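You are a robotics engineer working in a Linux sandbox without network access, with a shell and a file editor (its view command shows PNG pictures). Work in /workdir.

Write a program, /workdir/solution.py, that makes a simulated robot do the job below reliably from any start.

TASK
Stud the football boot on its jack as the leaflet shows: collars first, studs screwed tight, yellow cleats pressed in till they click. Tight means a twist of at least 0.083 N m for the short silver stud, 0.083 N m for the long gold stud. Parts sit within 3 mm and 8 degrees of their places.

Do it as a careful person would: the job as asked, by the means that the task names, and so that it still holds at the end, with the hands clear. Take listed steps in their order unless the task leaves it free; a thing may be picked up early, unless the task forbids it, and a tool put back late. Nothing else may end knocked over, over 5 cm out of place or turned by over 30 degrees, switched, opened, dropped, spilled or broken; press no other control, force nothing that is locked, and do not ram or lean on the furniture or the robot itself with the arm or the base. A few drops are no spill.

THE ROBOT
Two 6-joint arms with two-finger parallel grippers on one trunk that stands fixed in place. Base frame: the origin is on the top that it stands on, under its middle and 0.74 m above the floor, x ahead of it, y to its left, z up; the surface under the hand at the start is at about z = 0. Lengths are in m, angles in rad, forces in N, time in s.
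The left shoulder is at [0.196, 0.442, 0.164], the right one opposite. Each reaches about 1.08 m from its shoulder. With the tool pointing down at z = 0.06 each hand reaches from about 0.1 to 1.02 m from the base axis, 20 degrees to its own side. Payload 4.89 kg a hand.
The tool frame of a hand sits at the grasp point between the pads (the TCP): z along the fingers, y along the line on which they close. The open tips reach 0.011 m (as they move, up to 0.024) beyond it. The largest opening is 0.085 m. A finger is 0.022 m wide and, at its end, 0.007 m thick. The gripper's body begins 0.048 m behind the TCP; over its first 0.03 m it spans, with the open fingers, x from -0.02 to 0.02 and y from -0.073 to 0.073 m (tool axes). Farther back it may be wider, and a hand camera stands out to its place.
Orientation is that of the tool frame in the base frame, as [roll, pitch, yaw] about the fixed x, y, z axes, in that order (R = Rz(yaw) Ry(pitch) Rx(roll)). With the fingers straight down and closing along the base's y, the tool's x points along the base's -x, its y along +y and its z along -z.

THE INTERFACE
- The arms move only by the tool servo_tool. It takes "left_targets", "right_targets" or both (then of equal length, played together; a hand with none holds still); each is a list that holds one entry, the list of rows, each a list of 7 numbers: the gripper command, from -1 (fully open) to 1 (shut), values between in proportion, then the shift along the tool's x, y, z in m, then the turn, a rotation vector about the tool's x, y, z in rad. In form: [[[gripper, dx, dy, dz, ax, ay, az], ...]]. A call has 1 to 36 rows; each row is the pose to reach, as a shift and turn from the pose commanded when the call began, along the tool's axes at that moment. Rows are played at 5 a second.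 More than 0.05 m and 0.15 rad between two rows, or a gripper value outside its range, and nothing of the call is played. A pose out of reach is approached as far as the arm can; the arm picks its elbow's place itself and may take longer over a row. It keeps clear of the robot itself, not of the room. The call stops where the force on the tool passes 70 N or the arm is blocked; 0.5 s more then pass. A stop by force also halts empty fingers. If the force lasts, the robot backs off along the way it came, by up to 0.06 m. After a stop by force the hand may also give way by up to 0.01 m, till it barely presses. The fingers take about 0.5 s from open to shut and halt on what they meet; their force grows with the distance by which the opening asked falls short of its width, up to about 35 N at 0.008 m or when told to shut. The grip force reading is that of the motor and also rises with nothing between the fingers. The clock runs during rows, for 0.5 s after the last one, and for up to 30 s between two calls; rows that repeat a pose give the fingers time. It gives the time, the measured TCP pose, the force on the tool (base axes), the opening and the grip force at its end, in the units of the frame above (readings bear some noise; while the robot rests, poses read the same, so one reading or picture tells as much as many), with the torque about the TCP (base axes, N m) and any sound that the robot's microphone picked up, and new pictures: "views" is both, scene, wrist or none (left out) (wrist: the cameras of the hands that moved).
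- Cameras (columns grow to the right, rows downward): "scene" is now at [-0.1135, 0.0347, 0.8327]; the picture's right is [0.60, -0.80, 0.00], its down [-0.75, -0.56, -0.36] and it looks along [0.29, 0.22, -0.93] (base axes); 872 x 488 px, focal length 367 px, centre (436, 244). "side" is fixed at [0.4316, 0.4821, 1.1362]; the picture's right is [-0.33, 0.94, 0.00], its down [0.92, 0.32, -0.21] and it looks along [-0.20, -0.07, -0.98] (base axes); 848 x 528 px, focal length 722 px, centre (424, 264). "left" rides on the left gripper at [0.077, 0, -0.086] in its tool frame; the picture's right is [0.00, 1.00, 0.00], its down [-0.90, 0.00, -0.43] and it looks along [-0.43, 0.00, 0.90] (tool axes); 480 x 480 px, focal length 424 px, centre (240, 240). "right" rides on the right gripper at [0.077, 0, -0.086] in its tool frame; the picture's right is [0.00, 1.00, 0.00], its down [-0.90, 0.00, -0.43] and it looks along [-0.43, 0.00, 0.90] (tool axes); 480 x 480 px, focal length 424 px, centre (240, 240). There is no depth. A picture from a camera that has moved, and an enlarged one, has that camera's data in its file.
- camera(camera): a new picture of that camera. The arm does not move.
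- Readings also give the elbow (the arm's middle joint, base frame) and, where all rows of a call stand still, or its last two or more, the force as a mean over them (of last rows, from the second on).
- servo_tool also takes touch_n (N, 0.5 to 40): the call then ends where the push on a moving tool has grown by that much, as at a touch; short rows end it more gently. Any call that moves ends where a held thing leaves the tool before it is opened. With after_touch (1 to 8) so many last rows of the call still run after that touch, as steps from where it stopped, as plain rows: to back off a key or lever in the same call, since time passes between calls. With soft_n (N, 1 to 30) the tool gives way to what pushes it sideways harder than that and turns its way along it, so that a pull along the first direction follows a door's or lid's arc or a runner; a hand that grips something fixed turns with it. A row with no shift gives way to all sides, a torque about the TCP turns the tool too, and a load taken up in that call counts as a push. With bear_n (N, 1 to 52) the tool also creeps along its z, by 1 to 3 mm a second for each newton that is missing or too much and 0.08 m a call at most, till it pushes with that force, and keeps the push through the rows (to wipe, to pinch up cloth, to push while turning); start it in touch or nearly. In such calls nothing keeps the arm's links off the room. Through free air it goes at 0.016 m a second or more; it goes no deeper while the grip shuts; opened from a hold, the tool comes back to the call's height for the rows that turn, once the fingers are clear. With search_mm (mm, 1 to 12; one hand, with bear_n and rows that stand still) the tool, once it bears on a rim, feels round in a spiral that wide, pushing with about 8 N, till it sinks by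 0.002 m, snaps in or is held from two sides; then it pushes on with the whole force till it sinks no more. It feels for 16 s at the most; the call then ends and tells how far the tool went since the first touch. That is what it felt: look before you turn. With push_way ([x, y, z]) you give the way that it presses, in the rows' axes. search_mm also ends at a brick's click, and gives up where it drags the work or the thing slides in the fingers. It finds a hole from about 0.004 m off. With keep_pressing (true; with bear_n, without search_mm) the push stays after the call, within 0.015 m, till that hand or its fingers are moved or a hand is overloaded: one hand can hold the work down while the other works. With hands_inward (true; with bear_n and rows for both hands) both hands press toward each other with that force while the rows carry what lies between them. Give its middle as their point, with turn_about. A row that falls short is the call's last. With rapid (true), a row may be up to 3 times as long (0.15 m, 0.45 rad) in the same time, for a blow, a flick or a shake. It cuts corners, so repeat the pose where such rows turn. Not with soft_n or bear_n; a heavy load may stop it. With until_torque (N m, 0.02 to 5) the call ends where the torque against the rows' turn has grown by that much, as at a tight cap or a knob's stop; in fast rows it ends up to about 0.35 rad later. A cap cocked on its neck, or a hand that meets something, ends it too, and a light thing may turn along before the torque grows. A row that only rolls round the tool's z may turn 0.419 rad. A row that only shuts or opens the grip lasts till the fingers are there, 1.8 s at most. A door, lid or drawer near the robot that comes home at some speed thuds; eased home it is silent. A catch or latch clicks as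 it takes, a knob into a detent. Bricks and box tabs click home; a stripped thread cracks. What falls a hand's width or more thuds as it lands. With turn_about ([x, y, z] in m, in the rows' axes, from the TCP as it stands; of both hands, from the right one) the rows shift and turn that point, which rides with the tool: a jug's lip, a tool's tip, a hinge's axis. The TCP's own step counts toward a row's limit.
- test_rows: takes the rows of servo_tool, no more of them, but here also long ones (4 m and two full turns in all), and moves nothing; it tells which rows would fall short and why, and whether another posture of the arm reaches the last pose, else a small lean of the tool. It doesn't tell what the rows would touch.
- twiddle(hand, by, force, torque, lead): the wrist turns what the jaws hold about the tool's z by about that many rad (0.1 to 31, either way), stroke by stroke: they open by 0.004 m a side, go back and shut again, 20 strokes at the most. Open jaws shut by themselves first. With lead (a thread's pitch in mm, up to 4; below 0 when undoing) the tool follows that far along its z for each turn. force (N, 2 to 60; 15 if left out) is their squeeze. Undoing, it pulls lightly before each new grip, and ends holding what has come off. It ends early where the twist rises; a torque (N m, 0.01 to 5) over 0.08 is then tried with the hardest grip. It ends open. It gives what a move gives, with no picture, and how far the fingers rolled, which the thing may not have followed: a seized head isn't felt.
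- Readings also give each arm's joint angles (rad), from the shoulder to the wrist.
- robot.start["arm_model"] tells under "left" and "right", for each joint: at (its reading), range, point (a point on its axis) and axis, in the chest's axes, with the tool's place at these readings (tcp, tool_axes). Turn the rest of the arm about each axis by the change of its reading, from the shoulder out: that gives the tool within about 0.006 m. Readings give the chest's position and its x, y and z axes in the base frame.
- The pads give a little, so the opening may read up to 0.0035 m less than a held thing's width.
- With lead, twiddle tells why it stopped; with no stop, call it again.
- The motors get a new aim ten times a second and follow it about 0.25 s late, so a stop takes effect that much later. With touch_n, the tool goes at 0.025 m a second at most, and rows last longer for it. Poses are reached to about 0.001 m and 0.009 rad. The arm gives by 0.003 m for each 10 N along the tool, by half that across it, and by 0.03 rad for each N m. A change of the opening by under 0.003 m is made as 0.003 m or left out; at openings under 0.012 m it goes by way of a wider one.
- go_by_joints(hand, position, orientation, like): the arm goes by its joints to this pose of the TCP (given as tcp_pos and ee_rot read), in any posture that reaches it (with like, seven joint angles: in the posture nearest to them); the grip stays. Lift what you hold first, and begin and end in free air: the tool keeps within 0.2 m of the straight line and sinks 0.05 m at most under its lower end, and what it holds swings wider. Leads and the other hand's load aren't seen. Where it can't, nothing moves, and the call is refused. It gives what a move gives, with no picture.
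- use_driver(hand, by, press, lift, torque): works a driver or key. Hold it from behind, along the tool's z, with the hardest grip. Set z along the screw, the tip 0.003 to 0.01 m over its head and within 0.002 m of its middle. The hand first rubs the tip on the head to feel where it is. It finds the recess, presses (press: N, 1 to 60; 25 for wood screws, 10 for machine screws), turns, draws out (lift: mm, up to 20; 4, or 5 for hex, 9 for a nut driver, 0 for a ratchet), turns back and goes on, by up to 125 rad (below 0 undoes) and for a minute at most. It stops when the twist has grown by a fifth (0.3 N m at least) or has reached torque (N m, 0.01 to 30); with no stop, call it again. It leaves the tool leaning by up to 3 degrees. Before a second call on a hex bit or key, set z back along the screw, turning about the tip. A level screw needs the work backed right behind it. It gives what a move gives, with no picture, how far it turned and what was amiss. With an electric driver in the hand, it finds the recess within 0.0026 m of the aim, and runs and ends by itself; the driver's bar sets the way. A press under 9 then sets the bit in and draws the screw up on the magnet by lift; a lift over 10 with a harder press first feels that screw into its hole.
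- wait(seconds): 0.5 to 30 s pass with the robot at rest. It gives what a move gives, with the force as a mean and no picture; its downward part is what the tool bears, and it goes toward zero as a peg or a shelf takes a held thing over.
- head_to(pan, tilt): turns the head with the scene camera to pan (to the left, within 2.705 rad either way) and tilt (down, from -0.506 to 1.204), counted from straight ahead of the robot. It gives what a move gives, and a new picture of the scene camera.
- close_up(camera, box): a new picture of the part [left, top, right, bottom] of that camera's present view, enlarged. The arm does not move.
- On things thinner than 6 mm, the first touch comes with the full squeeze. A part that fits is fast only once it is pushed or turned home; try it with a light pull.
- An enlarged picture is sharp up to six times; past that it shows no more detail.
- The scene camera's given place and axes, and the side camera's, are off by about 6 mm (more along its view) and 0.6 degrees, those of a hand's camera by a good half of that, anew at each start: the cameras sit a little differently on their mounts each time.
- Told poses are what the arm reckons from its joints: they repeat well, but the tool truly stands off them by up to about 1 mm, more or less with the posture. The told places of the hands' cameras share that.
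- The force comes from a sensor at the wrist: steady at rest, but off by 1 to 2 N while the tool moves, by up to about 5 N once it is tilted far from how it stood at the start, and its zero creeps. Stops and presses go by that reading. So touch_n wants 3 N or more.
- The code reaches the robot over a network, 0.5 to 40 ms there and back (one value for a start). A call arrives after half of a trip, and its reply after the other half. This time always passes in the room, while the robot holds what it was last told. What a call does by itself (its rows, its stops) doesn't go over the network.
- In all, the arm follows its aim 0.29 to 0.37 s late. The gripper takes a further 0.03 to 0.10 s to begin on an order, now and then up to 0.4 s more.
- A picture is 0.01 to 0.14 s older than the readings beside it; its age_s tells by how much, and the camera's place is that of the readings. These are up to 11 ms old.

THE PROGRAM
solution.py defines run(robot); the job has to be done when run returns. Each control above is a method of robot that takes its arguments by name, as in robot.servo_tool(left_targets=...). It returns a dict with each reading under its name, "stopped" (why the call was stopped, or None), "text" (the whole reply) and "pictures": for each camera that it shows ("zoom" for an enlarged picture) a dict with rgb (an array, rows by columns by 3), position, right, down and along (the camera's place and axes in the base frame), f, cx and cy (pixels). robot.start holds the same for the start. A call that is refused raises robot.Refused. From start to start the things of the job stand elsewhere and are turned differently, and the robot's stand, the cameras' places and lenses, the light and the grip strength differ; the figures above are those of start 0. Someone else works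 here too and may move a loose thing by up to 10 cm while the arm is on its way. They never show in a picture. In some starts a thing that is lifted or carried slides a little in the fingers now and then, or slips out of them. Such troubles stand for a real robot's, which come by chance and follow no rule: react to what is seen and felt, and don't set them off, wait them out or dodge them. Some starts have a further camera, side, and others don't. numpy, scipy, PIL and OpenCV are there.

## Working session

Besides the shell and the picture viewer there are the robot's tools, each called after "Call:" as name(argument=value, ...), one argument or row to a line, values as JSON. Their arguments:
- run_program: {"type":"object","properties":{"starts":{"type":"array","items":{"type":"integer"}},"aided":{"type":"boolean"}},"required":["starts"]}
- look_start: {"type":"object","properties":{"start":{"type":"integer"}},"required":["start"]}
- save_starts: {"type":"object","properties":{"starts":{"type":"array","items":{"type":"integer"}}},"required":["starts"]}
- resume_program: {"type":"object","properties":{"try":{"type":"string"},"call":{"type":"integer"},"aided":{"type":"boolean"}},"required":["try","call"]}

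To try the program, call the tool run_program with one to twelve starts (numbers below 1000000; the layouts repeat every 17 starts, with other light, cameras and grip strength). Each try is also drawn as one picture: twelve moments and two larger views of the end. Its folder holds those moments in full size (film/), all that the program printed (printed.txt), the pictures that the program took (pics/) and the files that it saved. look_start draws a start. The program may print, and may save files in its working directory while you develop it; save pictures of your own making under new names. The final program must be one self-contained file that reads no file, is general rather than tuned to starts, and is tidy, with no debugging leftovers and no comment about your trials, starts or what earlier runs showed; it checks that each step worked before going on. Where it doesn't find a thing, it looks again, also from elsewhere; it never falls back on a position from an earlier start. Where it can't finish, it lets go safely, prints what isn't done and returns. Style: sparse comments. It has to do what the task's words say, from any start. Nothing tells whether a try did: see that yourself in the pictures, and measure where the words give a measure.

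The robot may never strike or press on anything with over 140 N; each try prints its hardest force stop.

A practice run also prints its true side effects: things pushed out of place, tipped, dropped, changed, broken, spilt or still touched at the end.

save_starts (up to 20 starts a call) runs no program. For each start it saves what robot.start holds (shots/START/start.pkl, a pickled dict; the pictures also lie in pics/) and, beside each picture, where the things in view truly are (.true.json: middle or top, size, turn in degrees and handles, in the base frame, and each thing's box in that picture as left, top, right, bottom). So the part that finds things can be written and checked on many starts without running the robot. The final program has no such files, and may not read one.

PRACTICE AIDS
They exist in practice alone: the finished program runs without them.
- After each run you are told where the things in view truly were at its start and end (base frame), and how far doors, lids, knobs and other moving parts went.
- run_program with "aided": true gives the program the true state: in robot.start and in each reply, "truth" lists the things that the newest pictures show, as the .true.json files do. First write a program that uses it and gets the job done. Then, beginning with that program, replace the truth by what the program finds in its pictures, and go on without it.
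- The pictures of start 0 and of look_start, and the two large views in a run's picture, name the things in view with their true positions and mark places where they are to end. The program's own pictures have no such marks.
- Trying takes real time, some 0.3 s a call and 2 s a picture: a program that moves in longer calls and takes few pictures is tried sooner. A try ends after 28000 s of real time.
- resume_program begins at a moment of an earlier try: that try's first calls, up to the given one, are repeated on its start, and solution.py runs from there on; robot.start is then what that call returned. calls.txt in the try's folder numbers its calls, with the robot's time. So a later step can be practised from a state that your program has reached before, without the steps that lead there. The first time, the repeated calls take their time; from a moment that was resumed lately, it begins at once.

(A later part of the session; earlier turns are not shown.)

```bash
cd /workdir && cat lib/f_hand.py lib/g_survey.py lib/h_bench.py
```

```text
# ------------------------------------------------------------------- hands

OPEN = 0.085
MOUNT = pose((0.077, 0, -0.086), turn(-0.4445 * Y) @ turn(90 * DEG * Z))
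PARK = {'left': pose((0.36, 0.7, 0.52), down(0.5)), 'right': pose((0.36, -0.7, 0.52), down(-0.5))}
PARKED = {name: idle_blocks(name, T) for name, T in PARK.items()}


def pad_strips(inner, root, length):
    """The edges of the grey strips on the finger pads, as the hand's camera sees them."""
    outer = inner + 5.08
    strip = np.array([(11, outer, root + 0.8 * length), (11, outer, root), (11, inner, root), (11, inner, root + length)])
    return [strip, strip[::-1] * [1, -1, 1]]


def find_mount(pictures):
    """The camera's pose on the hand, from pictures of the two open fingers and of the shut ones."""
    left, right, closed = (View(v.rgb, MOUNT, v.f, v.centre) for v in pictures)
    backs = [[(7.5, y + 1.4, 17), (7.5, y - 1.4, 17)] for y in (-9.1, 9.1)]
    wide, shut, ends = (Outline(lines, 0.25, closed=False) for lines in (
        pad_strips(44.3, -26.3, 34), pad_strips(0.77, -13.3, 14) + 2 * backs, backs))
    sights, middle = [(wide, left), (wide, right)], shut.points.mean(0)
    small, fits = closed.around(middle, 0.026, 0.2 * MM), []
    found = search(shut, [pose(unit(middle - small.eye) * k * MM) for k in range(-16, 17, 2)], small, 65)
    for (_, T, shift), roll in itertools.product(found, (-0.015, 0, 0.015)):
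        T = shifted(T, small.T[:3, :2] @ shift * small.depth(apply(T, middle)) / small.f) @ pose(R=turn(roll * Z))
        T = refine([(shut, closed)], T, [3 * MM] * 3 + [0] * 3, reaches=(6, 4))
        T = refine([*sights, (shut, closed)], T, [3 * MM] * 3 + [0.01] * 3, reaches=(20, 12, 8, 5))
        T = refine(sights, T, [MM, MM, 0] + [0.005] * 3, reaches=(4, 3, 2))
        T = refine([(ends, closed)], T, [0, 0, 3 * MM, 0, 0, 0], reaches=(12, 6, 3))
        fits.append((min(match(shape, T, view) for shape, view in (*sights, (ends, closed))), inverse(T) @ MOUNT))
    return max(fits, key=lambda fit: fit[0])


class Hand:
    def __init__(self, robot, name):
        self.robot, self.name, self.reading = robot, name, robot.start
        self.aim, self.opening, self.mount = self.at(), OPEN, MOUNT
        self.part, self.hold = None, None

    def read(self, key):
        return np.array(self.reading[f'{self.name}_{key}'], float)

    def width(self):
        return float(self.read('gripper_width').clip(0, OPEN))

    def at(self):
        return pose(self.read('tcp_pos'), Rotation.from_euler('xyz', self.read('ee_rot')).as_matrix())

    def play(self, poses, openings=None, **options):
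        """Plays poses as rows; tells why the robot stopped, if it did."""
        steps = list(zip(poses, openings or [self.opening] * len(poses)))
        while steps:
            count = next((i for i, (T, _) in enumerate(steps[:36]) if gap(self.aim, T)[1] > 2.9), 36)
            rows = [[1 - 2 * opening / OPEN, *D[:3, 3], *turn_of(D[:3, :3])]
                    for T, opening in steps[:count] for D in [inverse(self.aim) @ T]]
            self.reading = self.robot.servo_tool(**{f'{self.name}_targets': [np.array(rows).tolist()]}, **options)
            (self.aim, self.opening), steps = steps[:count][-1], steps[count:]
            distance, angle = gap(self.aim, self.at())
            if self.reading['stopped'] or distance > 0.02 or angle > 0.1:
                self.aim = self.at()
                return self.reading['stopped'] or 'the arm fell short'
        return None

    def move(self, poses):
        stopped = self.play([*poses, poses[-1]])
        distance, angle = gap(self.aim, self.at())
        if distance > 1.5 * MM or angle > 0.015:
            self.aim = self.at()
        if stopped or distance > 5 * MM or angle > 0.05:
            raise Trouble(stopped or 'the arm fell short')

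    def go(self, T, step=0.04):
        self.move(line(self.aim, T, step))

    def feel(self, T, force=4):
        """Goes slowly toward a pose; tells whether something stopped it."""
        return bool(self.play([*line(self.aim, T, 4 * MM), T], touch_n=force))

    def grip(self, opening):
        self.play([self.aim] * 2, [opening] * 2)

    def look(self, box=None):
        """A picture of the hand's camera, or an enlarged part of it."""
        if box is None:
            reply = self.robot.camera(camera=self.name)
        else:
            reply = self.robot.close_up(camera=self.name, box=[float(b) for b in box])
        picture, T = next(iter(reply['pictures'].values())), self.at()
        return View(np.ascontiguousarray(picture['rgb']), T @ self.mount, picture['f'],
                    (picture['cx'] - 0.5, picture['cy'] - 0.5), finger_blocks(T, self.width()))

    def zoom(self, points, border):
        """An enlarged picture that shows these points with a border round them."""
        view, points = View(None, self.at() @ self.mount, 423.83, (240, 240)), np.atleast_2d(points)
        uv = view.project(points)
        half = np.clip(np.ptp(uv, axis=0).max() / 2 + border * view.f / view.depth(points).min(), 40, 240)
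        middle = np.clip((uv.min(0) + uv.max(0)) / 2, half, 480 - half)
        return self.look(np.rint([*(middle - half), *(middle + half)]))

    def calibrate(self):
        self.grip(0)
        closed = self.look((160, 265, 320, 425))
        self.grip(OPEN)
        quality, mount = find_mount([self.look((0, 275, 170, 445)), self.look((310, 275, 480, 445)), closed])
        if quality > 0.6:
            self.mount = mount

    def balls(self):
        """The gripper and what it holds, as balls in the tool frame."""
        balls = gripper_balls(self.width())
        if self.part is None:
            return balls
        corners = apply(self.hold, self.part.kind.shape.corners[::5])
        return np.vstack([balls, np.c_[corners, np.full(len(corners), 2 * MM)]])


# ------------------------------------------------------------------ survey

def ground(x_range, y_range, step, z=0.0):
    x, y = np.meshgrid(np.arange(*x_range, step), np.arange(*y_range, step), indexing='ij')
    return np.float32(np.dstack([x, y, np.full(x.shape, z)]))


def visible(view, grid, screens=(), stride=5):
    """Which points of a grid the view shows, judged coarsely and with a margin."""
    coarse = grid[::stride, ::stride]
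    seen = view.sees(coarse.reshape(-1, 3), 3, screens).reshape(coarse.shape[:2])
    seen = ndimage.binary_erosion(seen, border_value=1)
    return seen[np.ix_(*[np.minimum((np.arange(n) + stride // 2) // stride, m - 1) for n, m in zip(grid.shape, seen.shape)])]


def mosaic(views, grid, measure, screens=()):
    """A measure of the pictures laid on a grid, as a mean over the views that show each point."""
    total, count = 0, 0
    for view in views:
        seen = visible(view, grid, screens)[..., None]
        total, count = total + measure(sample(view.rgb, view.project(grid))) * seen, count + seen
    return total / np.float32(np.maximum(count, 1))


def edge_ways(rgb):
    """Edges as complex numbers: twice their angle, and a strength of 0 to 1."""
    du, dv = gradients(rgb)
    doubled = ((dv + 1j * du) ** 2).sum(-1, keepdims=True)
    return doubled / (abs(doubled) + 0.02 * np.sqrt(abs(doubled)) + 1e-9)


def find_fixture(views, rim, details):
    """The pose of a fixture from the rim of its top face, and how well that shows."""
    step = 2 * MM
    grid = ground(*BENCH, step, rim.points[0, 2])
    field = fft.fft2(ndimage.gaussian_filter(mosaic(views, grid, edge_ways)[..., 0], 1.3))
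    found = []
    for yaw in np.arange(0, 360, 3) * DEG:
        R, template = turn(yaw * Z), np.zeros(field.shape, np.complex64)
        np.add.at(template, tuple(np.rint(rim.points @ R.T / step).astype(int).T[:2]),
                  -(rim.tangents @ R.T @ [1, 1j, 0]) ** 2)
        score = fft.ifft2(field * fft.fft2(template).conj()).real
        found.append((score.max(), pose(grid.reshape(-1, 3)[score.argmax()] * [1, 1, 0], R)))
    starts, fits = [], []
    for _, T in sorted(found, key=lambda f: -f[0]):
        if len(starts) < 5 and all(d > 0.02 or a > 0.3 for d, a in (gap(T, P) for P in starts)):
            starts.append(T)
            near = [v for v in views if v.sees(apply(T, rim.points[::10])).mean() > 0.6]
            sights = [(shape, view) for view in near for shape in (rim, details)]
            T = refine(sights[::2], T, [5 * MM, 5 * MM, 0, 0, 0, 0.05], reaches=(4, 3))
            T = refine(sights, T, [3 * MM, 3 * MM, 0, 0, 0, 0.02], reaches=(3, 2))
            T = refine(sights[1::2], T, [MM, MM, 0, 0, 0, 0.005], reaches=(2, 2))
            fits.append((np.mean([match(shape, T, view) for shape, view in sights] or 0), T))
    return max(fits, key=lambda fit: fit[0])


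def relief(view, others):
    """Points on the edges in a picture, placed in space by two neighbouring views."""
    def detail(v):
        grey = tones(v.rgb, 0.8)[..., 0]
        return grey - cv2.GaussianBlur(grey, (0, 0), 2.4)

    def patch(image):
        return cv2.GaussianBlur(image, (0, 0), 2.0)[v, u]

    mine, theirs = detail(view), [detail(other) for other in others]
    v, u = np.nonzero((abs(mine) > 0.025) & (np.indices(mine.shape).sum(0) % 2 == 0))
    corners, top, energy = np.float32([[0, 0], [479, 0], [0, 479], [479, 479]]), view.eye[2], patch(mine * mine)
    levels = top - 1 / np.linspace(1 / (top + 0.03), 1 / (top - 0.3), 80)
    cost = np.zeros((len(levels), len(u)), np.float32)
    for (k, z), (other, image) in itertools.product(enumerate(levels), zip(others, theirs)):
        H = cv2.getPerspectiveTransform(corners, np.float32(other.project(view.on_level(corners, z))))
        warped = cv2.warpPerspective(image, H, mine.shape, flags=cv2.INTER_LINEAR | cv2.WARP_INVERSE_MAP)
        cost[k] += patch((mine - warped) ** 2) / (energy + patch(warped * warped) + 1e-5) / len(others)
    k = cost[1:-1].argmin(0) + 1
    low, best, high = (cost[k + d, np.arange(len(k))] for d in (-1, 0, 1))
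    rival = np.where(abs(np.arange(len(levels))[:, None] - k) > 3, cost, 9).min(0)
    k = k + np.clip(0.5 * (low - high) / np.maximum(low + high - 2 * best, 1e-6), -0.5, 0.5)
    points = view.on_level(np.c_[u, v], np.interp(k, np.arange(len(levels)), levels)[:, None])
    points = points[(best < 0.15) & (rival > 2 * best + 0.08)]
    return points[view.sees(points)]


def clumps(points, cell, least):
    """Groups of points that hang together."""
    if len(points) < least:
        return []
    index = np.int32((points - points.min(0)) / cell)
    count = np.zeros(index.max(0) + 1, int)
    np.add.at(count, tuple(index.T), 1)
    labels = ndimage.label(count >= 3, np.ones((3, 3, 3)))[0][tuple(index.T)]
    return [points[labels == k] for k in np.flatnonzero(np.bincount(labels) >= least) if k]


def leaflet_block(points):
    """The tent whose front face runs through most of these points."""
    trios = points[np.random.default_rng(0).integers(len(points), size=(150, 3))]
    normals = unit(np.cross(trios[:, 1] - trios[:, 0], trios[:, 2] - trios[:, 0]) + 1e-12)
    face = points[max((abs((points - a) @ n) < 3 * MM for a, n in zip(trios[:, 0], normals)), key=np.sum)]
    middle = face.mean(0)
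    normal = np.linalg.eigh(np.cov(face.T))[1][:, 0]
    normal *= np.sign(normal[2])
    if not 0.15 < normal[2] < 0.6:
        return None
    T = pose(middle * [1, 1, 0], turn(np.arctan2(normal[1], normal[0]) * Z))
    face = apply(inverse(T), points[abs((points - middle) @ normal) < 6 * MM])
    slope, top = normal[2] / norm(normal[:2]), max(LEAFLET_HEIGHT, np.quantile(face[:, 2], 0.99))
    ridge = slope * (middle[2] - top)
    section = [(slope * middle[2], 0), (ridge, top), (min(slope * middle[2] - LEAFLET_DEPTH, ridge), 0)]
    return Block([(x, y, z) for x, z in section for y in np.quantile(face[:, 1], (0.002, 0.998))], T, 3 * MM)


def other_things(clouds, known):
    """Blocks for whatever else stands on the bench, and for the wall behind the leaflets."""
    def outside(points, blocks):
        return points[np.min([b.distance(points) for b in blocks], 0) > 0.012]

    clouds = [outside(cloud[cloud[:, 2] > 0.012], known) for cloud in clouds]
    tall = [c for c in clumps(np.vstack([cloud[cloud[:, 2] > 0.05] for cloud in clouds]), 0.025, 200)
            if np.ptp(c[:, :2], axis=0).max() > 0.1]
    tents = [tent for tent in map(leaflet_block, tall) if tent]
    wall = max([tent.high[0] for tent in tents] or [BENCH[0][1]]) / MM
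    tents.append(Block(box((wall, wall + 300), (-1500, 1500), (0, 1500))))
    clouds = [outside(cloud, tents) for cloud in clouds]
    agreed = [cloud[cKDTree(np.vstack(clouds[:i] + clouds[i + 1:])).query(cloud)[0] < 4 * MM]
              for i, cloud in enumerate(clouds)]
    things = [c for c in clumps(np.vstack(agreed), 0.012, 25)
              if np.quantile(c[:, 2], 0.7) > 0.019 and (np.ptp(c[:, :2], axis=0).max() > 0.035 or c[:, 2].max() > 0.045)]
    return tents + [Block(np.vstack([c, c * [1, 1, 0]]), margin=5 * MM) for c in things]


def part_signs(rgb):
    """How much each place looks like a small bright-edged, a yellow or a red thing."""
    du, dv = gradients(rgb)
    a, b, c = (cv2.GaussianBlur((p * q).sum(-1), (0, 0), 4.5) for p, q in ((du, du), (du, dv), (dv, dv)))
    _, red, yellow = tones(rgb, 3.0).transpose(2, 0, 1)
    red, yellow = (image - cv2.blur(image, (61, 61)) for image in (red, yellow))
    return np.dstack([np.sqrt(abs((a + c) / 2 - np.hypot((a - c) / 2, b))), yellow - red.clip(0), red])


# ------------------------------------------------------------------- bench

HOLE = Outline([ring(2.8, 0)], 0.4)
SLOT = Outline([oblong(13, 5, 0)], 0.4)
INSERT = Solid([[ring(4.6, 0.5), ring(3.8, INSERT_TOP - SOLE)]], [(ring(2.65, INSERT_TOP - SOLE), Z)], 0.4)


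class Seat:
    """A place for a part, and the mark that shows where it is."""

    def __init__(self, fixture, point, kinds, mark, below=None):
        self.T, self.kinds, self.mark, self.below = fixture @ pose(np.array(point) * MM), kinds, mark, below
        self.yaws = np.arange(0, 360, 180 if CLEAT in kinds else 15) * DEG

    def poses(self):
        return [self.T @ pose(R=turn(yaw * Z)) for yaw in self.yaws]


class Bench:
    """What is known of the things on the bench."""

    def __init__(self, holder, tray, boot):
        self.holder, self.tray, self.boot = holder, tray, boot
        self.parts, self.others, self.blanks = [], [], []
        plate, pegs, last = holder_blocks(holder), tray_blocks(tray), boot_blocks(boot)
        self.fixtures, self.upper = [*plate, *pegs, *last], last[:4]
        self.tops = [*plate, pegs[0], *pegs[1::2], last[-2], *self.upper]
        self.inserts = [Block(drum(4.6, 0, 4.1) + np.array(p) * MM, boot) for p in FRONT + HEEL]
        self.stands = ([Seat(holder, p, (SILVER, GOLD), HOLE) for p in HOLES]
                       + [Seat(holder, p, (CLEAT,), SLOT) for p in HOLDER_SLOTS])
        collars = [Seat(boot, p, (COLLAR,), INSERT) for p in FRONT + HEEL]
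        studs = [Seat(boot, p + 7 * Z, (SILVER if p in FRONT else GOLD,), INSERT, below)
                 for p, below in zip(FRONT + HEEL, collars)]
        self.seats = collars + studs + [Seat(boot, p, (CLEAT,), SLOT) for p in SOLE_SLOTS]

    def blocks(self, without=None):
        return [*TRUNK, *self.fixtures, *self.inserts, *self.others,
                *[part.block() for part in self.parts if part is not without]]

    def below(self, points):
        """The points let down on the top under each."""
        levels = np.zeros(points.shape[:-1])
        for top in self.tops:
            z, near = top.high[2], ((points > top.low) & (points < top.high))[..., :2].all(-1)
            over = np.array(near & (points[..., 2] > z - 0.02))
            over[over] = top.distance(points[over] * [1, 1, 0] + (z - MM) * Z) < 0
            levels = np.where(over, np.maximum(levels, z), levels)
        return points * [1, 1, 0] + levels[..., None] * Z

    def on(self, seat):
        return next((part for part in self.parts if part.seat is seat), None)

    def vacant(self, seat, without=None):
        return all(part is without or part.seat is not None and part.seat is not seat
                   or norm(part.middle() - seat.T[:3, 3]) > 0.022 for part in self.parts)

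    def missing(self):
        return [kind for kind in KINDS if sum(part.kind is kind for part in self.parts) < kind.count]

    def spots(self, views):
        """Places that may hold a part, as (likelihood, point, kinds)."""
        found = []
        sole = np.r_[np.min([b.low for b in self.upper], 0), np.max([b.high for b in self.upper], 0)]
        for grid, screens in ((ground(*BENCH, 1.25 * MM, 0.02), self.others + self.upper),
                              (ground(sole[[0, 3]], sole[[1, 4]], 1.25 * MM, SOLE * MM), [])):
            grid = np.float32(self.below(grid) + 6 * MM * Z)
            signs = mosaic(views, grid, part_signs, screens)
            for sign, kinds, usual in zip(signs.transpose(2, 0, 1), ((SILVER, GOLD), (GOLD, CLEAT), (COLLAR,)),
                                          (0.08, 0.15, 0.3)):
                peaks = (sign == ndimage.maximum_filter(sign, 11)) & (sign > 0.2 * usual)
                points, likelihood = grid[peaks].astype(float), sign[peaks] / usual
                if kinds[0] is not COLLAR:
                    likelihood *= np.where(points[:, 2] > 0.01, 0.55, 1)
                    likelihood /= np.maximum(norm(points - self.holder[:3, 3], axis=1) / 0.35, 1) ** 2
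                found += [(s, p, kinds) for s, p in zip(likelihood, points) if screens or p[2] > 0.1]
        return found

    def identify(self, view, spot):
        """The part that a picture shows at a spot, if any."""
        fits = []
        for kind in KINDS:
            stands = [seat for seat in self.stands if kind in seat.kinds and norm(seat.T[:3, 3] - spot) < 0.02]
            for seat in (None, *stands):
                poses = seat.poses()[:4] if seat else [kind.laid(R, self.below(spot)) for R in kind.rests]
                lean = 0.2 if kind is COLLAR else 0.02
                part = Part(kind, locate(kind.shape, poses, [view], 0.002 if seat else 0.011,
                                         [2 * MM, 2 * MM, 0, lean, lean, 0.1])[1], seat)
                if part.shows(view) and (seat or kind in (COLLAR, CLEAT) or part.threaded(view)):
                    fits.append((evidence(kind.shape, part.T, view.around(spot, 0.035, 0.3 * MM)), part))
        if not fits:
            return None
        part = max(fits, key=lambda fit: fit[0])[1]
        rise = self.below(part.middle())[2] - self.below(spot)[2]
        if part.seat is None:
            part.T = pose(view.on_level(view.project(part.T[:3, 3]), part.T[2, 3] + rise), part.T[:3, :3])
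        return part

    def floor(self, part):
        """The level that the fingertips have to stay above at a part."""
        lowest = part.T[2, 3] if part.seat else apply(part.T, part.kind.shape.corners)[:, 2].min()
        return max(lowest, self.below(part.middle())[2])
```

```bash
cd /workdir && cat lib/i_plans.py lib/j_moves.py lib/k_job.py lib/x_dev.py lib/x_t1.py
```

```text
# ------------------------------------------------------------------ grasps

CLEAR, PLAY, RISE, STANDOFF = 1.3 * MM, 8 * MM, 12 * MM, 45 * MM
TILTS = np.arange(-60, 61, 5) * DEG
Goal = namedtuple('Goal', 'T floor seat')
Plan = namedtuple('Plan', 'cost hand grasp width')


def holds(part, floor, jaw, goal, tilts):
    """Tool poses in the part's frame, with the pads on its core and above the top both here and at its goal."""
    kind, span, found = part.kind, part.kind.shape.corners @ jaw, []
    centre, half, sideways = kind.core.mean() * Z, np.ptp(kind.core) / 2, (np.ptp(span) + PLAY) / 2 + 7 * MM
    centre = centre + jaw * ((span.min() + span.max()) / 2 - centre @ jaw)
    depth, slide = (a.ravel() * MM for a in np.meshgrid(np.arange(0, 9, 0.25), np.arange(-10, 10.1, 0.5)))
    x, drop = unit(np.cross(goal.T[2, :3], jaw) + 1e-9), kind.drop if goal.seat else 1.5 * MM
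    for tilt in tilts:
        R = np.c_[x, jaw, np.cross(x, jaw)] @ turn(tilt * Y)
        if R[:, 2] @ part.T[2, :3] > -0.45:
            continue
        tips = centre + depth[:, None] * R[:, 2] + slide[:, None] * R[:, 0]
        here, there = (tips @ T[2, :3] + T[2, 3] - level - CLEAR - abs(T[2, :3] @ R[:, :2]) @ (11 * MM, sideways)
                       for T, level in ((part.T, floor), goal[:2]))
        cover = np.minimum(depth - half * abs(R[2, 2]), 11 * MM - abs(slide) - half * abs(R[2, 0]))
        cost = (np.exp(-cover / (1.5 * MM)) + 0.4 * np.exp(-here.clip(0) / MM) + 0.8 * (there.clip(None, 0) / drop) ** 2
                + 30 * abs(slide) + 2 * tilt ** 2 * part.upright() + np.where((here < 0) | (there < -drop) | (cover < -MM), np.inf, 0))
        best = cost.argmin()
        if cost[best] < np.inf:
            found.append((cost[best], pose(tips[best] - tip_of(np.ptp(span)) * R[:, 2], R)))
    return found


def way_costs(name, tools, opening, blocks):
    """How awkward it is to come in to each tool pose and to leave it; infinite where there is no room."""
    steps = ((0, 0), (0, 0.02), (0, STANDOFF), (RISE, 0), (RISE, STANDOFF))
    poses = np.array([tools] * len(steps))
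    for P, (up, out) in zip(poses, steps):
        P[:, :3, 3] += up * Z - out * P[:, :3, 2]
    balls = gripper_balls(opening)
    balls[PAD_BALLS:, 3] += 2.5 * MM
    least, crowding = (a.reshape(len(steps), -1) for a in arm_room(name, poses.reshape(-1, 4, 4), balls, blocks))
    across = (poses[0, :, 1, 3] * MIRROR[name][1] - 0.15).clip(0)
    return np.where(least.min(0) > 0.7 * MM, crowding[0] + 0.5 * crowding[1:].max(0) + 3 * across, np.inf)


def view_costs(tools, point, blocks):
    """A cost for each tool pose at whose approach the camera can't see the point."""
    eyes = np.array([(back(T, STANDOFF) @ MOUNT)[:3, 3] for T in tools])
    return 2.0 * np.any([block.hides(eyes, point) for block in blocks if block.high[2] > point[2] + 0.02], 0)


def release_pose(goal, grasp, opening):
    """The tool's pose for a goal, raised as far as the fingertips need, and by how much."""
    tool = goal.T @ grasp
    lowest = (apply(tool, gripper_balls(opening)[:PAD_BALLS, :3])[:, 2]).min()
    lift = max(goal.floor + CLEAR - lowest, 0)
    return shifted(tool, lift * Z), lift


def rough_jaws(part):
    """Lines on which a lying part can be taken anyhow, in its own frame."""
    return [part.T[:3, :3].T @ turn(yaw * DEG * Z) @ turn(lean * DEG * Y)[:, 0]
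            for yaw in range(0, 360, 15) for lean in (0, -10, 10)]


# ------------------------------------------------------ moving and looking

class Worker:
    """Both hands, and what they know of the bench."""

    def __init__(self, robot):
        self.hands, self.bench = [Hand(robot, name) for name in ('right', 'left')], None
        self.shunned = []

    def other(self, hand):
        return self.hands[hand is self.hands[0]]

    def blocks(self, hand, without=None):
        """What a hand has to keep clear of, with the other one parked."""
        if self.bench:
            known = self.bench.blocks(without or hand.part)
        else:
            wall = max(0.63, hand.aim[0, 3] + 0.2) / MM
            known = [*TRUNK, Block(box((100, 900), (-900, 900), (0, 270))), Block(box((wall, 999), (-900, 900), (0, 1500)))]
        return [TABLE, *known, *PARKED[self.other(hand).name]]

    def reach(self, hand, T, blocks):
        legs = route(hand.name, hand.aim, T, hand.balls(), blocks)
        if legs is None:
            raise Trouble('no free way')
        hand.move([*legs[0], *legs[1], *legs[2]])

    def park(self, hand):
        other = self.other(hand)
        if gap(hand.aim, PARK[hand.name])[0] > 0.01:
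            self.reach(hand, PARK[hand.name], self.blocks(hand) + idle_blocks(other.name, other.aim))

    def travel(self, hand, T):
        self.park(self.other(hand))
        self.reach(hand, T, self.blocks(hand))

    def effort(self, hand, tools):
        """A cost for each tool pose, for the way to it and for being like one that went wrong before."""
        distance, angle = gap(hand.aim, np.array(tools))
        failures = [gap(T, np.array(tools)) for name, T in self.shunned if name == hand.name]
        return 0.6 * distance + 0.12 * angle + sum(2.0 * (d < 0.06) * (a < 0.3) for d, a in failures)

    def wide(self, hand):
        view, other = hand.look(), self.other(hand)
        view.screens += [*arm_blocks(hand.name, hand.aim), *arm_blocks(other.name, other.aim), *TRUNK]
        return view

    def survey(self):
        """Looks the whole bench over, finds what stands on it, and gives the pictures."""
        views = []
        for hand, ys in zip(self.hands, ((-0.36, -0.1), (0.42, 0.16))):
            self.park(hand)
            for x, y, tilt in ((0.2, ys[0], 22), (0.2, ys[1], 22), (0.39, ys[1], 7), (0.39, ys[0], 7)):
                R = down(0, tilt * DEG)
                T = pose(np.array([x, y, 0.58]) - R @ MOUNT[:3, 3], R)
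                self.travel(hand, T)
                if hand.mount is MOUNT:
                    hand.calibrate()
                hand.grip(OPEN)
                views.append(self.wide(hand))
                for step in (np.sign(0.3 - x) * X, -np.sign(y) * Y):
                    hand.go(shifted(T, 0.06 * step))
                    views.append(self.wide(hand))
        if self.bench is None:
            fits = [find_fixture(views[::3], *shapes) for shapes in FIXTURES]
            if min(quality for quality, _ in fits) < 0.6:
                raise Trouble('the holder, the tray or the boot was not found')
            self.bench = Bench(*[T for _, T in fits])
        clouds = [relief(views[i], views[i + 1:i + 3]) for i in range(0, len(views), 3)]
        self.bench.others = other_things(clouds, [*TRUNK, *self.bench.fixtures])
        return [view for i, view in enumerate(views) if i % 3 != 1]

    def overlook(self, point, distance=0.26):
        """Brings a camera to where it has a clear view of a point, and gives its hand."""
        options, rim = [], point + ring(0.012, 0.003, 6)
        screens = [b for b in self.bench.blocks() if b.high[2] > point[2] + 0.02]
        for hand in self.hands:
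            poses = [hand.aim]
            for yaw, tilt, far in itertools.product(range(-135, 181, 45), (25, 8, -10, 45, 60), (0, 0.14)):
                R = down(yaw * DEG, tilt * DEG)
                poses.append(pose(point - R @ (MOUNT[:3, 3] + (distance + far) * MOUNT[:3, 2]), R))
            for T in itertools.compress(poses, arm_room(hand.name, poses, hand.balls(), self.blocks(hand))[0] > 0.02):
                camera = T @ MOUNT
                ray = point - camera[:3, 3]
                u, v, depth = ray @ camera[:3, :3]
                if 0.7 < depth / distance < 1.7 and abs(u) < 0.4 * depth and -0.4 < v / depth < 0.02:
                    hidden = np.any([b.hides(rim, camera[:3, 3]) for b in screens], 0).mean()
                    cost = 4 * hidden + (norm(ray[:2]) / ray[2]) ** 2 + 2 * depth + 0.1 * (T is not hand.aim)
                    options.append((cost + self.effort(hand, [T])[0], hand, T))
        if not options:
            raise Trouble('a place is out of sight')
        _, hand, T = min(options, key=lambda option: option[0])
        if T is not hand.aim:
            self.travel(hand, T)
        return hand

    def inspect(self, spot):
        hand = self.overlook(spot)
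        view = hand.zoom(spot, 0.035)
        view.screens += self.bench.blocks()
        part = self.bench.identify(view, spot)
        known = part and any(norm(p.middle() - part.middle()) < 7 * MM for p in self.bench.parts)
        if part and not known and part.kind in self.bench.missing():
            self.bench.parts.append(part)
        else:
            self.bench.blanks.append(spot)

    def hunt(self, views, most):
        """Inspects the likeliest spots in these pictures till no part is missing."""
        bench = self.bench
        spots = bench.spots(views)
        for _ in range(most):
            here = self.hands[0].aim if gap(self.hands[0].aim, PARK['right'])[0] > 0.01 else self.hands[1].aim
            spots = [(s, p, kinds) for s, p, kinds in spots if set(kinds) & set(bench.missing())
                     and all(norm(part.middle() - p) > 0.013 for part in bench.parts)]
            if not spots:
                break
            spot = max(spots, key=lambda s: min(s[0], 0.9) * 0.5 ** sum(norm(b - s[1]) < 0.01 for b in bench.blanks)
                       / (1 + norm((s[1] - here[:3, 3])[:2])))[1]
            spots = [s for s in spots if norm(s[1] - spot) > 0.008]
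            try:
                self.inspect(spot)
            except Trouble:
                bench.blanks.append(spot)

    def approach(self, hand, T, point, opening=None):
        """Goes to a pose by way of a higher one, and gives close pictures of the point from both."""
        starts = [shifted(T, 0.045 * Z), back(T, 0.045)]
        balls = hand.balls() if opening is None else gripper_balls(opening)
        free = arm_room(hand.name, starts, balls, self.blocks(hand))[0] > 5 * MM
        views = []
        if opening is not None:
            hand.grip(opening)
        for P in [*itertools.compress(starts, free)][:1] + [T]:
            self.travel(hand, P)
            held = [apply(hand.at() @ hand.hold, hand.part.kind.middle)] if hand.part and P is T else []
            views.append(hand.zoom([point, *held], 0.03))
        return views


# ----------------------------------------------------------------- the job

class Job(Worker):
    def plan(self, part, goals, tilts=TILTS, jaws=None):
        """The easiest way to take a part such that it can be put at one of the goals; None if there is none."""
        floor, options, plans = self.bench.floor(part), [], []
        blocks = {hand: self.blocks(hand, part) for hand in self.hands}
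        for jaw in (part.kind.jaws if jaws is None else jaws) if goals else ():
            width, found = np.ptp(part.kind.shape.corners @ jaw), holds(part, floor, jaw, goals[0], tilts)
            tools = np.array([part.T @ grasp for _, grasp in found])
            for hand in self.hands if found else ():
                costs = way_costs(hand.name, tools, width + PLAY, blocks[hand])
                if costs.min() < np.inf:
                    costs += view_costs(tools, part.middle(), blocks[hand]) + self.effort(hand, tools)
                    options += [Plan(cost + own, hand, grasp, width) for cost, (own, grasp) in zip(costs, found)]
        for plan in sorted(options, key=lambda plan: plan.cost)[:80]:
            if plan.cost == np.inf or plans and (len(plans) > 3 or plan.cost > plans[0].cost):
                break
            cost = plan.cost + self.best_goal(plan.hand, plan.grasp, plan.width, goals, blocks[plan.hand])[0]
            plans += [plan._replace(cost=cost)] * int(cost < np.inf)
        return min(plans, key=lambda plan: plan.cost, default=None)

    def best_goal(self, hand, grasp, width, goals, blocks):
        lift = release_pose(goals[0], grasp, width + PLAY)[1]
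        tools = np.array([shifted(goal.T @ grasp, lift * Z) for goal in goals])
        costs = way_costs(hand.name, tools, width + PLAY, blocks) + 0.5 * self.effort(hand, tools)
        return costs.min(), goals[costs.argmin()]

    def goals(self, seats, part):
        return [Goal(T, T[2, 3], seat) for seat in seats if part.kind in seat.kinds and self.bench.vacant(seat, part)
                for T in seat.poses()]

    def recheck(self, part, views):
        """Measures a part anew; forgets it if it isn't there."""
        for view in views:
            view.screens += self.bench.blocks(part)
        spins = range(-30, 30, 10) if part.seat and part.kind in (SILVER, GOLD) else (0, -8, 8) if part.kind is not COLLAR else (0,)
        poses = [pose(part.T[:3, 3], turn(spin * DEG * Z) @ part.T[:3, :3]) for spin in spins]
        lean = 0.15 if part.kind is COLLAR else 0.04
        quality, T = locate(part.kind.shape, poses, views, 0.005, [2 * MM, 2 * MM, 2 * MM, lean, lean, 0.1])
        note('recheck', part.kind.name[:7], quality, (T[:3, 3] - part.T[:3, 3]) / MM, gap(T, part.T)[1] / DEG)
        part.T = T
        if not part.shows(views[-1]):
            self.bench.parts.remove(part)
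            raise Trouble(f'a {part.kind.name} is not where it was')

    def pick(self, part, goals, **ways):
        """Takes a part up; gives the hand that holds it, or None if no grasp suits the goals."""
        plan = self.plan(part, goals, **ways)
        for _ in range(3):
            if plan is None:
                return None
            hand, before = plan.hand, back(part.T @ plan.grasp, STANDOFF)
            self.recheck(part, self.approach(hand, before, part.middle(), plan.width + PLAY))
            plan = self.plan(part, goals, **ways)
            if plan and plan.hand is hand and np.dot(gap(before, back(part.T @ plan.grasp, STANDOFF)), (1, 0.05)) < 0.06:
                break
        else:
            raise Trouble('no steady grasp')
        tool = part.T @ plan.grasp
        hand.grip(plan.width + PLAY)
        self.travel(hand, back(tool, STANDOFF))
        hand.go(back(tool, 0.022))
        if hand.feel(tool):
            if gap(hand.at(), tool)[0] > 3 * MM:
                hand.go(back(hand.aim, STANDOFF))
                raise Trouble('the fingers met something')
            hand.go(shifted(hand.aim, MM * Z))
        hand.play([hand.aim] * 5, [plan.width + 3 * MM] * 2 + [plan.width - 7 * MM] * 3)
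        note('pick', hand.name, 'cost', plan.cost, 'tilt', np.arcsin(tool[2, 0]) / DEG, 'w', plan.width / MM, hand.width() / MM, hand.read('ft_force'))
        if hand.width() < plan.width - 5 * MM:
            hand.grip(plan.width + PLAY)
            hand.go(back(hand.aim, STANDOFF))
            raise Trouble('the fingers shut on nothing')
        hand.part, hand.hold, part.seat = part, inverse(hand.at()) @ part.T, None
        hand.hold[1, 3] = inverse(plan.grasp)[1, 3]
        hand.go(shifted(hand.aim, RISE * Z), 6 * MM)
        return hand

    def check_hold(self, hand, view):
        """Measures how the part sits in the fingers."""
        part, tool = hand.part, hand.at()
        near, fits = view.around(apply(tool @ hand.hold, part.kind.middle), 0.024, 0.2 * MM), []
        for spin in (0, -15, 15, 30) if part.kind in (SILVER, GOLD) else (0,):
            T = tool @ hand.hold @ pose(R=turn(spin * DEG * Z))
            T = refine([(part.kind.shape, near)], T, [MM, 0.5 * MM, MM, 0.03, 0.08, 0.03], tool[:3, :3], (8, 5, 3, 2))
            fits.append((evidence(part.kind.shape, T, near), T))
        part.T = max(fits, key=lambda fit: fit[0])[1]
        hold = inverse(tool) @ part.T
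        note('hold', match(part.kind.shape, part.T, near), (hold - hand.hold)[:3, 3] / MM, turn_of(hold[:3, :3] @ hand.hold[:3, :3].T) / DEG, hand.width() / MM)
        hand.hold = hold

    def aim(self, hand, goals):
        """Brings the held part over the best goal, and gives the goal and the tool's pose for it."""
        part, opening = hand.part, hand.width() + PLAY
        cost, goal = self.best_goal(hand, inverse(hand.hold), hand.width(), goals, self.blocks(hand))
        if cost == np.inf:
            raise Trouble('no room to put the part')
        tool = release_pose(goal, inverse(hand.hold), opening)[0]
        seat = goal.seat and (goal.seat.below or goal.seat)
        views = self.approach(hand, back(shifted(tool, RISE * Z), STANDOFF), (seat or goal).T[:3, 3])
        self.check_hold(hand, views[-1])
        if seat:
            for view in views:
                view.screens.append(Block(part.kind.shape.corners, view.T @ inverse(hand.mount) @ hand.hold))
            quality, T = locate(seat.mark, [seat.T], views, 0.003, [1.5 * MM, 1.5 * MM, MM, 0, 0, 0])
            shift = T[:3, 3] - seat.T[:3, 3]
            note('seat', quality, shift / MM)
            if quality > 0.5:
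                goal = Goal(shifted(goal.T, shift), goal.floor + shift[2], goal.seat)
        spins = [goal.T @ pose(R=turn(spin * DEG * Z)) for spin in (range(-30, 31, 5) if part.kind is not CLEAT and seat else [0])]
        goal = goal._replace(T=min(spins, key=lambda T: gap(T, part.T)[1]))
        return goal, *release_pose(goal, inverse(hand.hold), opening)

    def release(self, hand):
        part = hand.part
        hand.play([hand.aim] * 3, [hand.width() + PLAY] * 3)
        hand.part = None
        hand.go(back(hand.aim, STANDOFF), 0.015)
        return part

    def put(self, hand, goals):
        """Puts the held part at one of the goals, and looks that it is there."""
        goal, tool, lift = self.aim(hand, goals)
        hand.go(shifted(tool, RISE * Z), 0.02)
        touched = hand.feel(shifted(tool, -(lift < 0.5 * MM) * 1.5 * MM * Z))
        note('put', 'lift', lift / MM, touched, (hand.at() - tool)[:3, 3] / MM, hand.read('ft_force'), 'tilt', np.arcsin(tool[2, 0]) / DEG)
        part = self.release(hand)
        part.T, part.seat = goal.T, goal.seat
        self.recheck(part, [hand.zoom(part.middle(), 0.03)])

import pickle, time, os, sys
np.set_printoptions(precision=4, suppress=True, linewidth=200)
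LOG = []; TAG = ['']; LAST_REPLY = [None]; CALLS = [0]; TRACE = []
class Spy:
    def __init__(self, robot): self._r = robot; self.start = robot.start; self.Refused = robot.Refused
    def __getattr__(self, k):
        f = getattr(self._r, k)
        def g(**a):
            CALLS[0] += 1; LAST_REPLY[0] = r = f(**a)
            TRACE.append(dict(n=CALLS[0], name=k, args=a, reply={q: v for q, v in r.items() if q not in ('pictures', 'truth')}, tag=TAG[0])); return r
        return g
_init = Hand.__init__
def init(self, robot, name): _init(self, robot if isinstance(robot, Spy) else Spy(robot), name)
Hand.__init__ = init
_look = Hand.look
def look(self, box=None):
    v = _look(self, box)
    LOG.append(dict(tag=TAG[0], hand=self.name, png=cv2.imencode('.png', v.rgb)[1], T=v.T, f=v.f, centre=v.centre, tool=self.at(), mount=self.mount,
                    opening=self.width(), box=box, t=self.reading['time'], call=CALLS[0], truth=LAST_REPLY[0].get('truth'), view=v))
    return v
Hand.look = look
def dump(**k):
    pickle.dump(dict(log=[{**e, 'view': None, 'screens': [b.__dict__ for b in e['view'].screens] if e['box'] is not None else []} for e in LOG], trace=TRACE, **k), open('log.pkl', 'wb'))
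_play = Hand.play
def play(self, poses, openings=None, **o):
    start = self.aim; n = len(TRACE)
    r = _play(self, poses, openings, **o)
    TRACE[n].update(start=start, poses=poses, result=r, hand=self.name)
    return r
Hand.play = play

def note(*a):
    line = ' '.join(x if isinstance(x, str) else np.array2string(np.round(x, 1), separator=',').replace(' ', '') if isinstance(x, np.ndarray) else '%.2f' % x if isinstance(x, float) else str(x) for x in a)
    with open('notes.txt', 'a') as f: f.write('%d %s\n' % (CALLS[0], line))
class Pk(pickle.Pickler):
    def persistent_id(self, o):
        if isinstance(o, Spy): return 'ROBOT'
        return NAMES.get(id(o))
class Uk(pickle.Unpickler):
    def persistent_load(self, k): return self.robot if k == 'ROBOT' else GLOBALS[k]
GLOBALS = globals()
NAMES = {id(v): k for k, v in list(GLOBALS.items()) if isinstance(v, (Kind, Outline, Solid)) or k == 'MOUNT' or isinstance(v, type) and v.__module__ == Hand.__module__}
def save(job, label=''):
    keep = [h.reading for h in job.hands]
    for h in job.hands: h.reading = {k: v for k, v in h.reading.items() if k not in ('pictures', 'truth')}
    with open('state_%d.pkl' % CALLS[0], 'wb') as f: Pk(f).dump(job)
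    note('STATE', label, 't', float(max(h.reading['time'] for h in job.hands)))
def restore(robot, run, call):
    u = Uk(open('/workdir/runs/%s/state_%d.pkl' % (run, call), 'rb')); u.robot = Spy(robot); CALLS[0] = call
    return u.load()
def truth(job, word=''):
    return [(x['centre'], x['yaw'], x['tilt']) for x in LAST_REPLY[0].get('truth', []) if word in x['name']]

import traceback
def run(robot):
    job = Job(robot)
    try:
        job.hunt(job.survey(), 40); bench = job.bench
        note('missing', [k.name for k in bench.missing()], len(bench.blanks)); save(job, 'found')
        for part in [p for p in bench.parts if p.kind is not COLLAR and not p.seat]:
            try:
                t = time.time(); goals = job.goals(bench.stands, part); note('---', part.kind.name, part.middle() / MM)
                hand = job.pick(part, goals)
                if hand: job.put(hand, goals)
                else: note('no plan')
            except Trouble as e:
                note('TROUBLE', str(e))
                if any(h.part for h in job.hands): raise
        save(job, 'staged')
        for seat in bench.seats[:6]:
            try:
                part = next(p for p in bench.parts if p.kind is COLLAR and not p.seat); goals = job.goals([seat], part); note('---', part.kind.name, part.middle() / MM)
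                hand = job.pick(part, goals)
                if hand: job.put(hand, goals)
                else: note('no plan')
            except Trouble as e:
                note('TROUBLE', str(e))
                if any(h.part for h in job.hands): raise
        save(job, 'collars')
    except Exception:
        traceback.print_exc()
    dump()
```

```bash
cd /workdir && cat pl.py pl2.py pl3.py dl.py tr.py id.py; ls shots | head -30; ls runs
```

```text
from id import *
import cur
cur.note=lambda *a:None
class FR: 
    start={f'{n}_{k}':v for n in MIRROR for k,v in (('tcp_pos',PARK[n][:3,3]),('ee_rot',Rotation.from_matrix(PARK[n][:3,:3]).as_euler('xyz')),('gripper_width',.085))}
R=pickle.load(open('my/id.pkl','rb')); F=pickle.load(open('my/fix.pkl','rb'))
for S in (0,9):
    job=Job(FR()); b=job.bench=Bench(F[S,'H'],F[S,'T'],F[S,'B']); b.others=F[S,'O']
    for s,v,p,k,_ in R:
        if s==S:
            part=b.identify(v,p)
            if (part and part.kind.name)!=(k and k.name): print('WRONG',k and k.name,part and part.kind.name)
            if part and all(norm(q.middle()-part.middle())>.007 for q in b.parts): b.parts.append(part)
    for part in b.parts:
        t=time.time(); goals=job.goals(b.seats[:1] if part.kind is COLLAR else b.stands,part); p=job.plan(part,goals,[0] if part.kind is COLLAR else TILTS)
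        print(part.kind.name,part.middle(),'%.1fs'%(time.time()-t),p and ('%.2f'%p.cost,p.hand.name,round(np.arcsin((part.T@p.grasp)[2,0])/DEG),round(release_pose(goals[0],p.grasp,p.width+PLAY)[1]/MM,1)))
exec(open('pl.py').read().split('for S in')[0])
S=0
job=Job(FR()); b=job.bench=Bench(F[S,'H'],F[S,'T'],F[S,'B']); b.others=F[S,'O']
for s,v,p,k,_ in R:
    if k and k.name==COLLAR.name:
        bb=Bench(F[s,'H'],F[s,'T'],F[s,'B']); part=bb.identify(v,p); print(s,round(np.arccos(part.T[2,2])/DEG,1),round(bb.floor(part)/MM,1),end='; ')
print()
for kind in (CLEAT,SILVER,GOLD):
  for yaw in (0,90,180,270):
    part=Part(kind,kind.laid(turn(yaw*DEG*Z)@turn(90*DEG*X),np.array([.2,-.1,0]))); b.parts=[part]
    goals=job.goals(b.stands,part); t=time.time(); p=job.plan(part,goals)
    H=holds(part,0,X,goals[0],TILTS)
    print(kind.name,yaw,'%.1f'%(time.time()-t),p and '%.2f'%p.cost,[(round(np.arcsin((part.T@g)[2,0])/DEG),round(float(c),1),round(float(way_costs('right',[part.T@g],.028,job.blocks(job.hands[0],part))[0]),1),round(float(job.best_goal(job.hands[0],g,.02,goals,job.blocks(job.hands[0],part))[0]),1)) for c,g in H+holds(part,0,-X,goals[0],TILTS)] if yaw==0 else '')
exec(open('pl.py').read().split('for S in')[0])
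import lay
def world(S):
    job=Job(FR()); b=job.bench=Bench(F[S,'H'],F[S,'T'],F[S,'B']); b.others=F[S,'O']
    d=load(f'01[56]_start{S}'); tr={tuple(x['centre']):x for x in d['truth']+lay.truth(S) if x['name'] in NAME}
    for c,x in tr.items():
        k=NAME[x['name']]; c=np.array(c)
        if any(norm(p.middle()-c)<.006 for p in b.parts): continue
        if k is COLLAR:
            pegs=apply(b.tray,np.array(PEGS)*MM); dv=c-pegs[norm(pegs-c,axis=1).argmin()]
            R=turn(np.arctan2(dv[1],dv[0])*Z)@turn(x['tilt']*DEG*Y); b.parts.append(Part(k,k.laid(R,b.below(c))))
        elif x['tilt']<10: seat=min(b.stands,key=lambda s:norm(s.T[:3,3]-c)); b.parts.append(Part(k,seat.T,seat))
        else: b.parts.append(Part(k,k.laid(turn((x['yaw']+90)*DEG*Z)@turn(90*DEG*X),b.below(c))))
    return job,b
if __name__=='__main__':
  for S in range(17):
    job,b=world(S); out=[]; t=time.time()
    for part in b.parts:
        if part.kind is COLLAR:
            goals=job.goals(b.seats[:1],part); p=job.plan(part,goals)
            out.append(p and '%.1f%s%d'%(p.cost,p.hand.name[0],round(np.arcsin((part.T@p.grasp)[2,0])/DEG)))
    print(S,len(b.parts),b.tray[:2,3].round(2),out,'%.0fs'%(time.time()-t))
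import pickle,cv2,numpy as np,glob
np.set_printoptions(precision=4,suppress=True,linewidth=200)
def data(f):
    d=pickle.load(open(f if f.endswith('pkl') else glob.glob(f'/workdir/runs/{f}')[-1]+'/log.pkl','rb'))
    for e in d['log']:
        if 'pic' in e and e['pic']['rgb'].ndim<3: e['pic']['rgb']=cv2.imdecode(e['pic']['rgb'],1)
    return d
def sheet(ims,out,cols,scale=1.0):
    h=max(i.shape[0] for i in ims);w=max(i.shape[1] for i in ims);g=[]
    for i in ims:
        c=np.zeros((h,w,3),np.uint8);c[:i.shape[0],:i.shape[1]]=i[:,:,::-1] if i.ndim==3 else i[:,:,None]
        g.append(cv2.resize(c,None,fx=scale,fy=scale,interpolation=cv2.INTER_AREA))
    while len(g)%cols: g.append(np.zeros_like(g[0]))
    cv2.imwrite('/workdir/my/'+out,np.vstack([np.hstack(g[k:k+cols]) for k in range(0,len(g),cols)]))
import mk
open('/workdir/my/cur.py','w').write(mk.lib())
import sys; sys.path.insert(0,'/workdir/my')
from cur import *
NOM=pose((0.077,0,-0.086),np.array([[0,1,0],[-np.cos(.4445),0,-np.sin(.4445)],[-np.sin(.4445),0,np.cos(.4445)]]).T)
def view(e,mount=NOM,local=False):
    c=e['pic']; return View(c['rgb'],mount if local else e['tool']@mount,c['f'],(c['cx']-.5,c['cy']-.5))
def draw(v,items,k=1):
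    im=cv2.resize(v.rgb,None,fx=k,fy=k,interpolation=cv2.INTER_CUBIC).copy()
    for it in items:
        sh,T=it[:2]
        for p in drawn(sh,T,v)[1]: cv2.circle(im,tuple(np.rint((p+.5)*k-.5).astype(int).tolist()),0 if k<2 else 1,it[2] if len(it)>2 else (0,255,0),-1)
    return im
def load(f):
    d=pickle.load(open(sorted(glob.glob(f'/workdir/runs/{f}'))[-1]+'/log.pkl','rb'))
    for e in d['log']: e['v']=View(cv2.imdecode(e['png'],1),e['T'],e['f'],e['centre'])
    return d
from dl import *
import sys
def brief(t):
    r=t['reply']; return ' | '.join(l for l in r['text'].split('\n') if not l.startswith(('left_','right_','time','chest','head')))[:500]
if __name__=='__main__':
  for s in (0,9,12,14):
    d=load(f'018_start{s}')
    for t in d['trace']:
        if t.get('result'):
            h=t['hand']; q=np.array(t['reply'][h+'_joint angles']); T=t['poses'][-1]
            print(s,t['n'],h,len(t['poses']),brief(t)); print('   from',t['start'][:3,3],joints(h,[t['start']])[0].round(2),'\n   to',T[:3,3],joints(h,[T])[0].round(2),'\n   at',t['reply'][h+'_tcp_pos'],q.round(2), joints(h,[pose(t['reply'][h+'_tcp_pos'],Rotation.from_euler('xyz',t['reply'][h+'_ee_rot']).as_matrix())])[0].round(2))
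from dl import *
import time,sys
NAME={'red stud collar':COLLAR,'short silver stud':SILVER,'long gold stud':GOLD,'yellow cleat':CLEAT}
def blk(dd): b=Block.__new__(Block); b.__dict__=dd; return b
if __name__=='__main__':
  ims=[];R=[]
  for s in (0,9,12,14):
    d=load(f'018_start{s}'); b=Bench(*d['fix']); tr={tuple(x['centre']):NAME[x['name']] for x in d['truth'] if x['name'] in NAME}; P=np.array(list(tr))
    for e in d['log']:
        if e['tag'][0]=='spot':
            p=e['tag'][2]; v=e['v']; v.screens=[blk(x) for x in e['screens']]+[x for x in b.blocks() if x.distance(p[None])[0]<.15]; t=time.time()
            fits=b.identify(v,p); D=norm((P-p)[:,:2],axis=1); k=list(tr.values())[D.argmin()] if D.min()<.015 else None
            q,part=max(fits,key=lambda f:f[0])
            print(s,'%.1fs'%(time.time()-t),k and k.name[:7],' '.join('%.2f'%f[0] for f in fits),part.kind.name[:7],((part.middle()-P[D.argmin()])/MM).round(1) if k else '', '%.0f'%np.degrees(np.arccos(part.T[2,2])))
            im=draw(v,[(part.kind.shape,part.T)])[120:360,120:360].copy(); cv2.putText(im,'%.2f'%q,(5,20),0,.7,(255,255,0),2); ims.append(im); R.append((s,e['v'],p,k,fits))
  sheet(ims,'a.png',13,.5); pickle.dump(R,open('my/id.pkl','wb'))
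0
1
10
11
12
13
14
15
16
2
3
4
5
6
7
8
9
002_start4
003_start4
004_start4
005_start4
006_start4
007_start4
008_start4
009_start4
010_start4
011_start12
011_start15
011_start2
011_start5
012_start13
013_start9
014_start0
014_start10
014_start11
015_start0
015_start1
015_start2
015_start3
015_start4
015_start5
015_start6
015_start7
015_start8
016_start10
016_start11
016_start12
016_start13
016_start14
016_start15
016_start16
016_start9
017_start0
017_start1
017_start10
017_start12
017_start14
017_start3
017_start5
017_start9
018_start0
018_start12
018_start14
018_start9
019_start0
019_start14
019_start4
```

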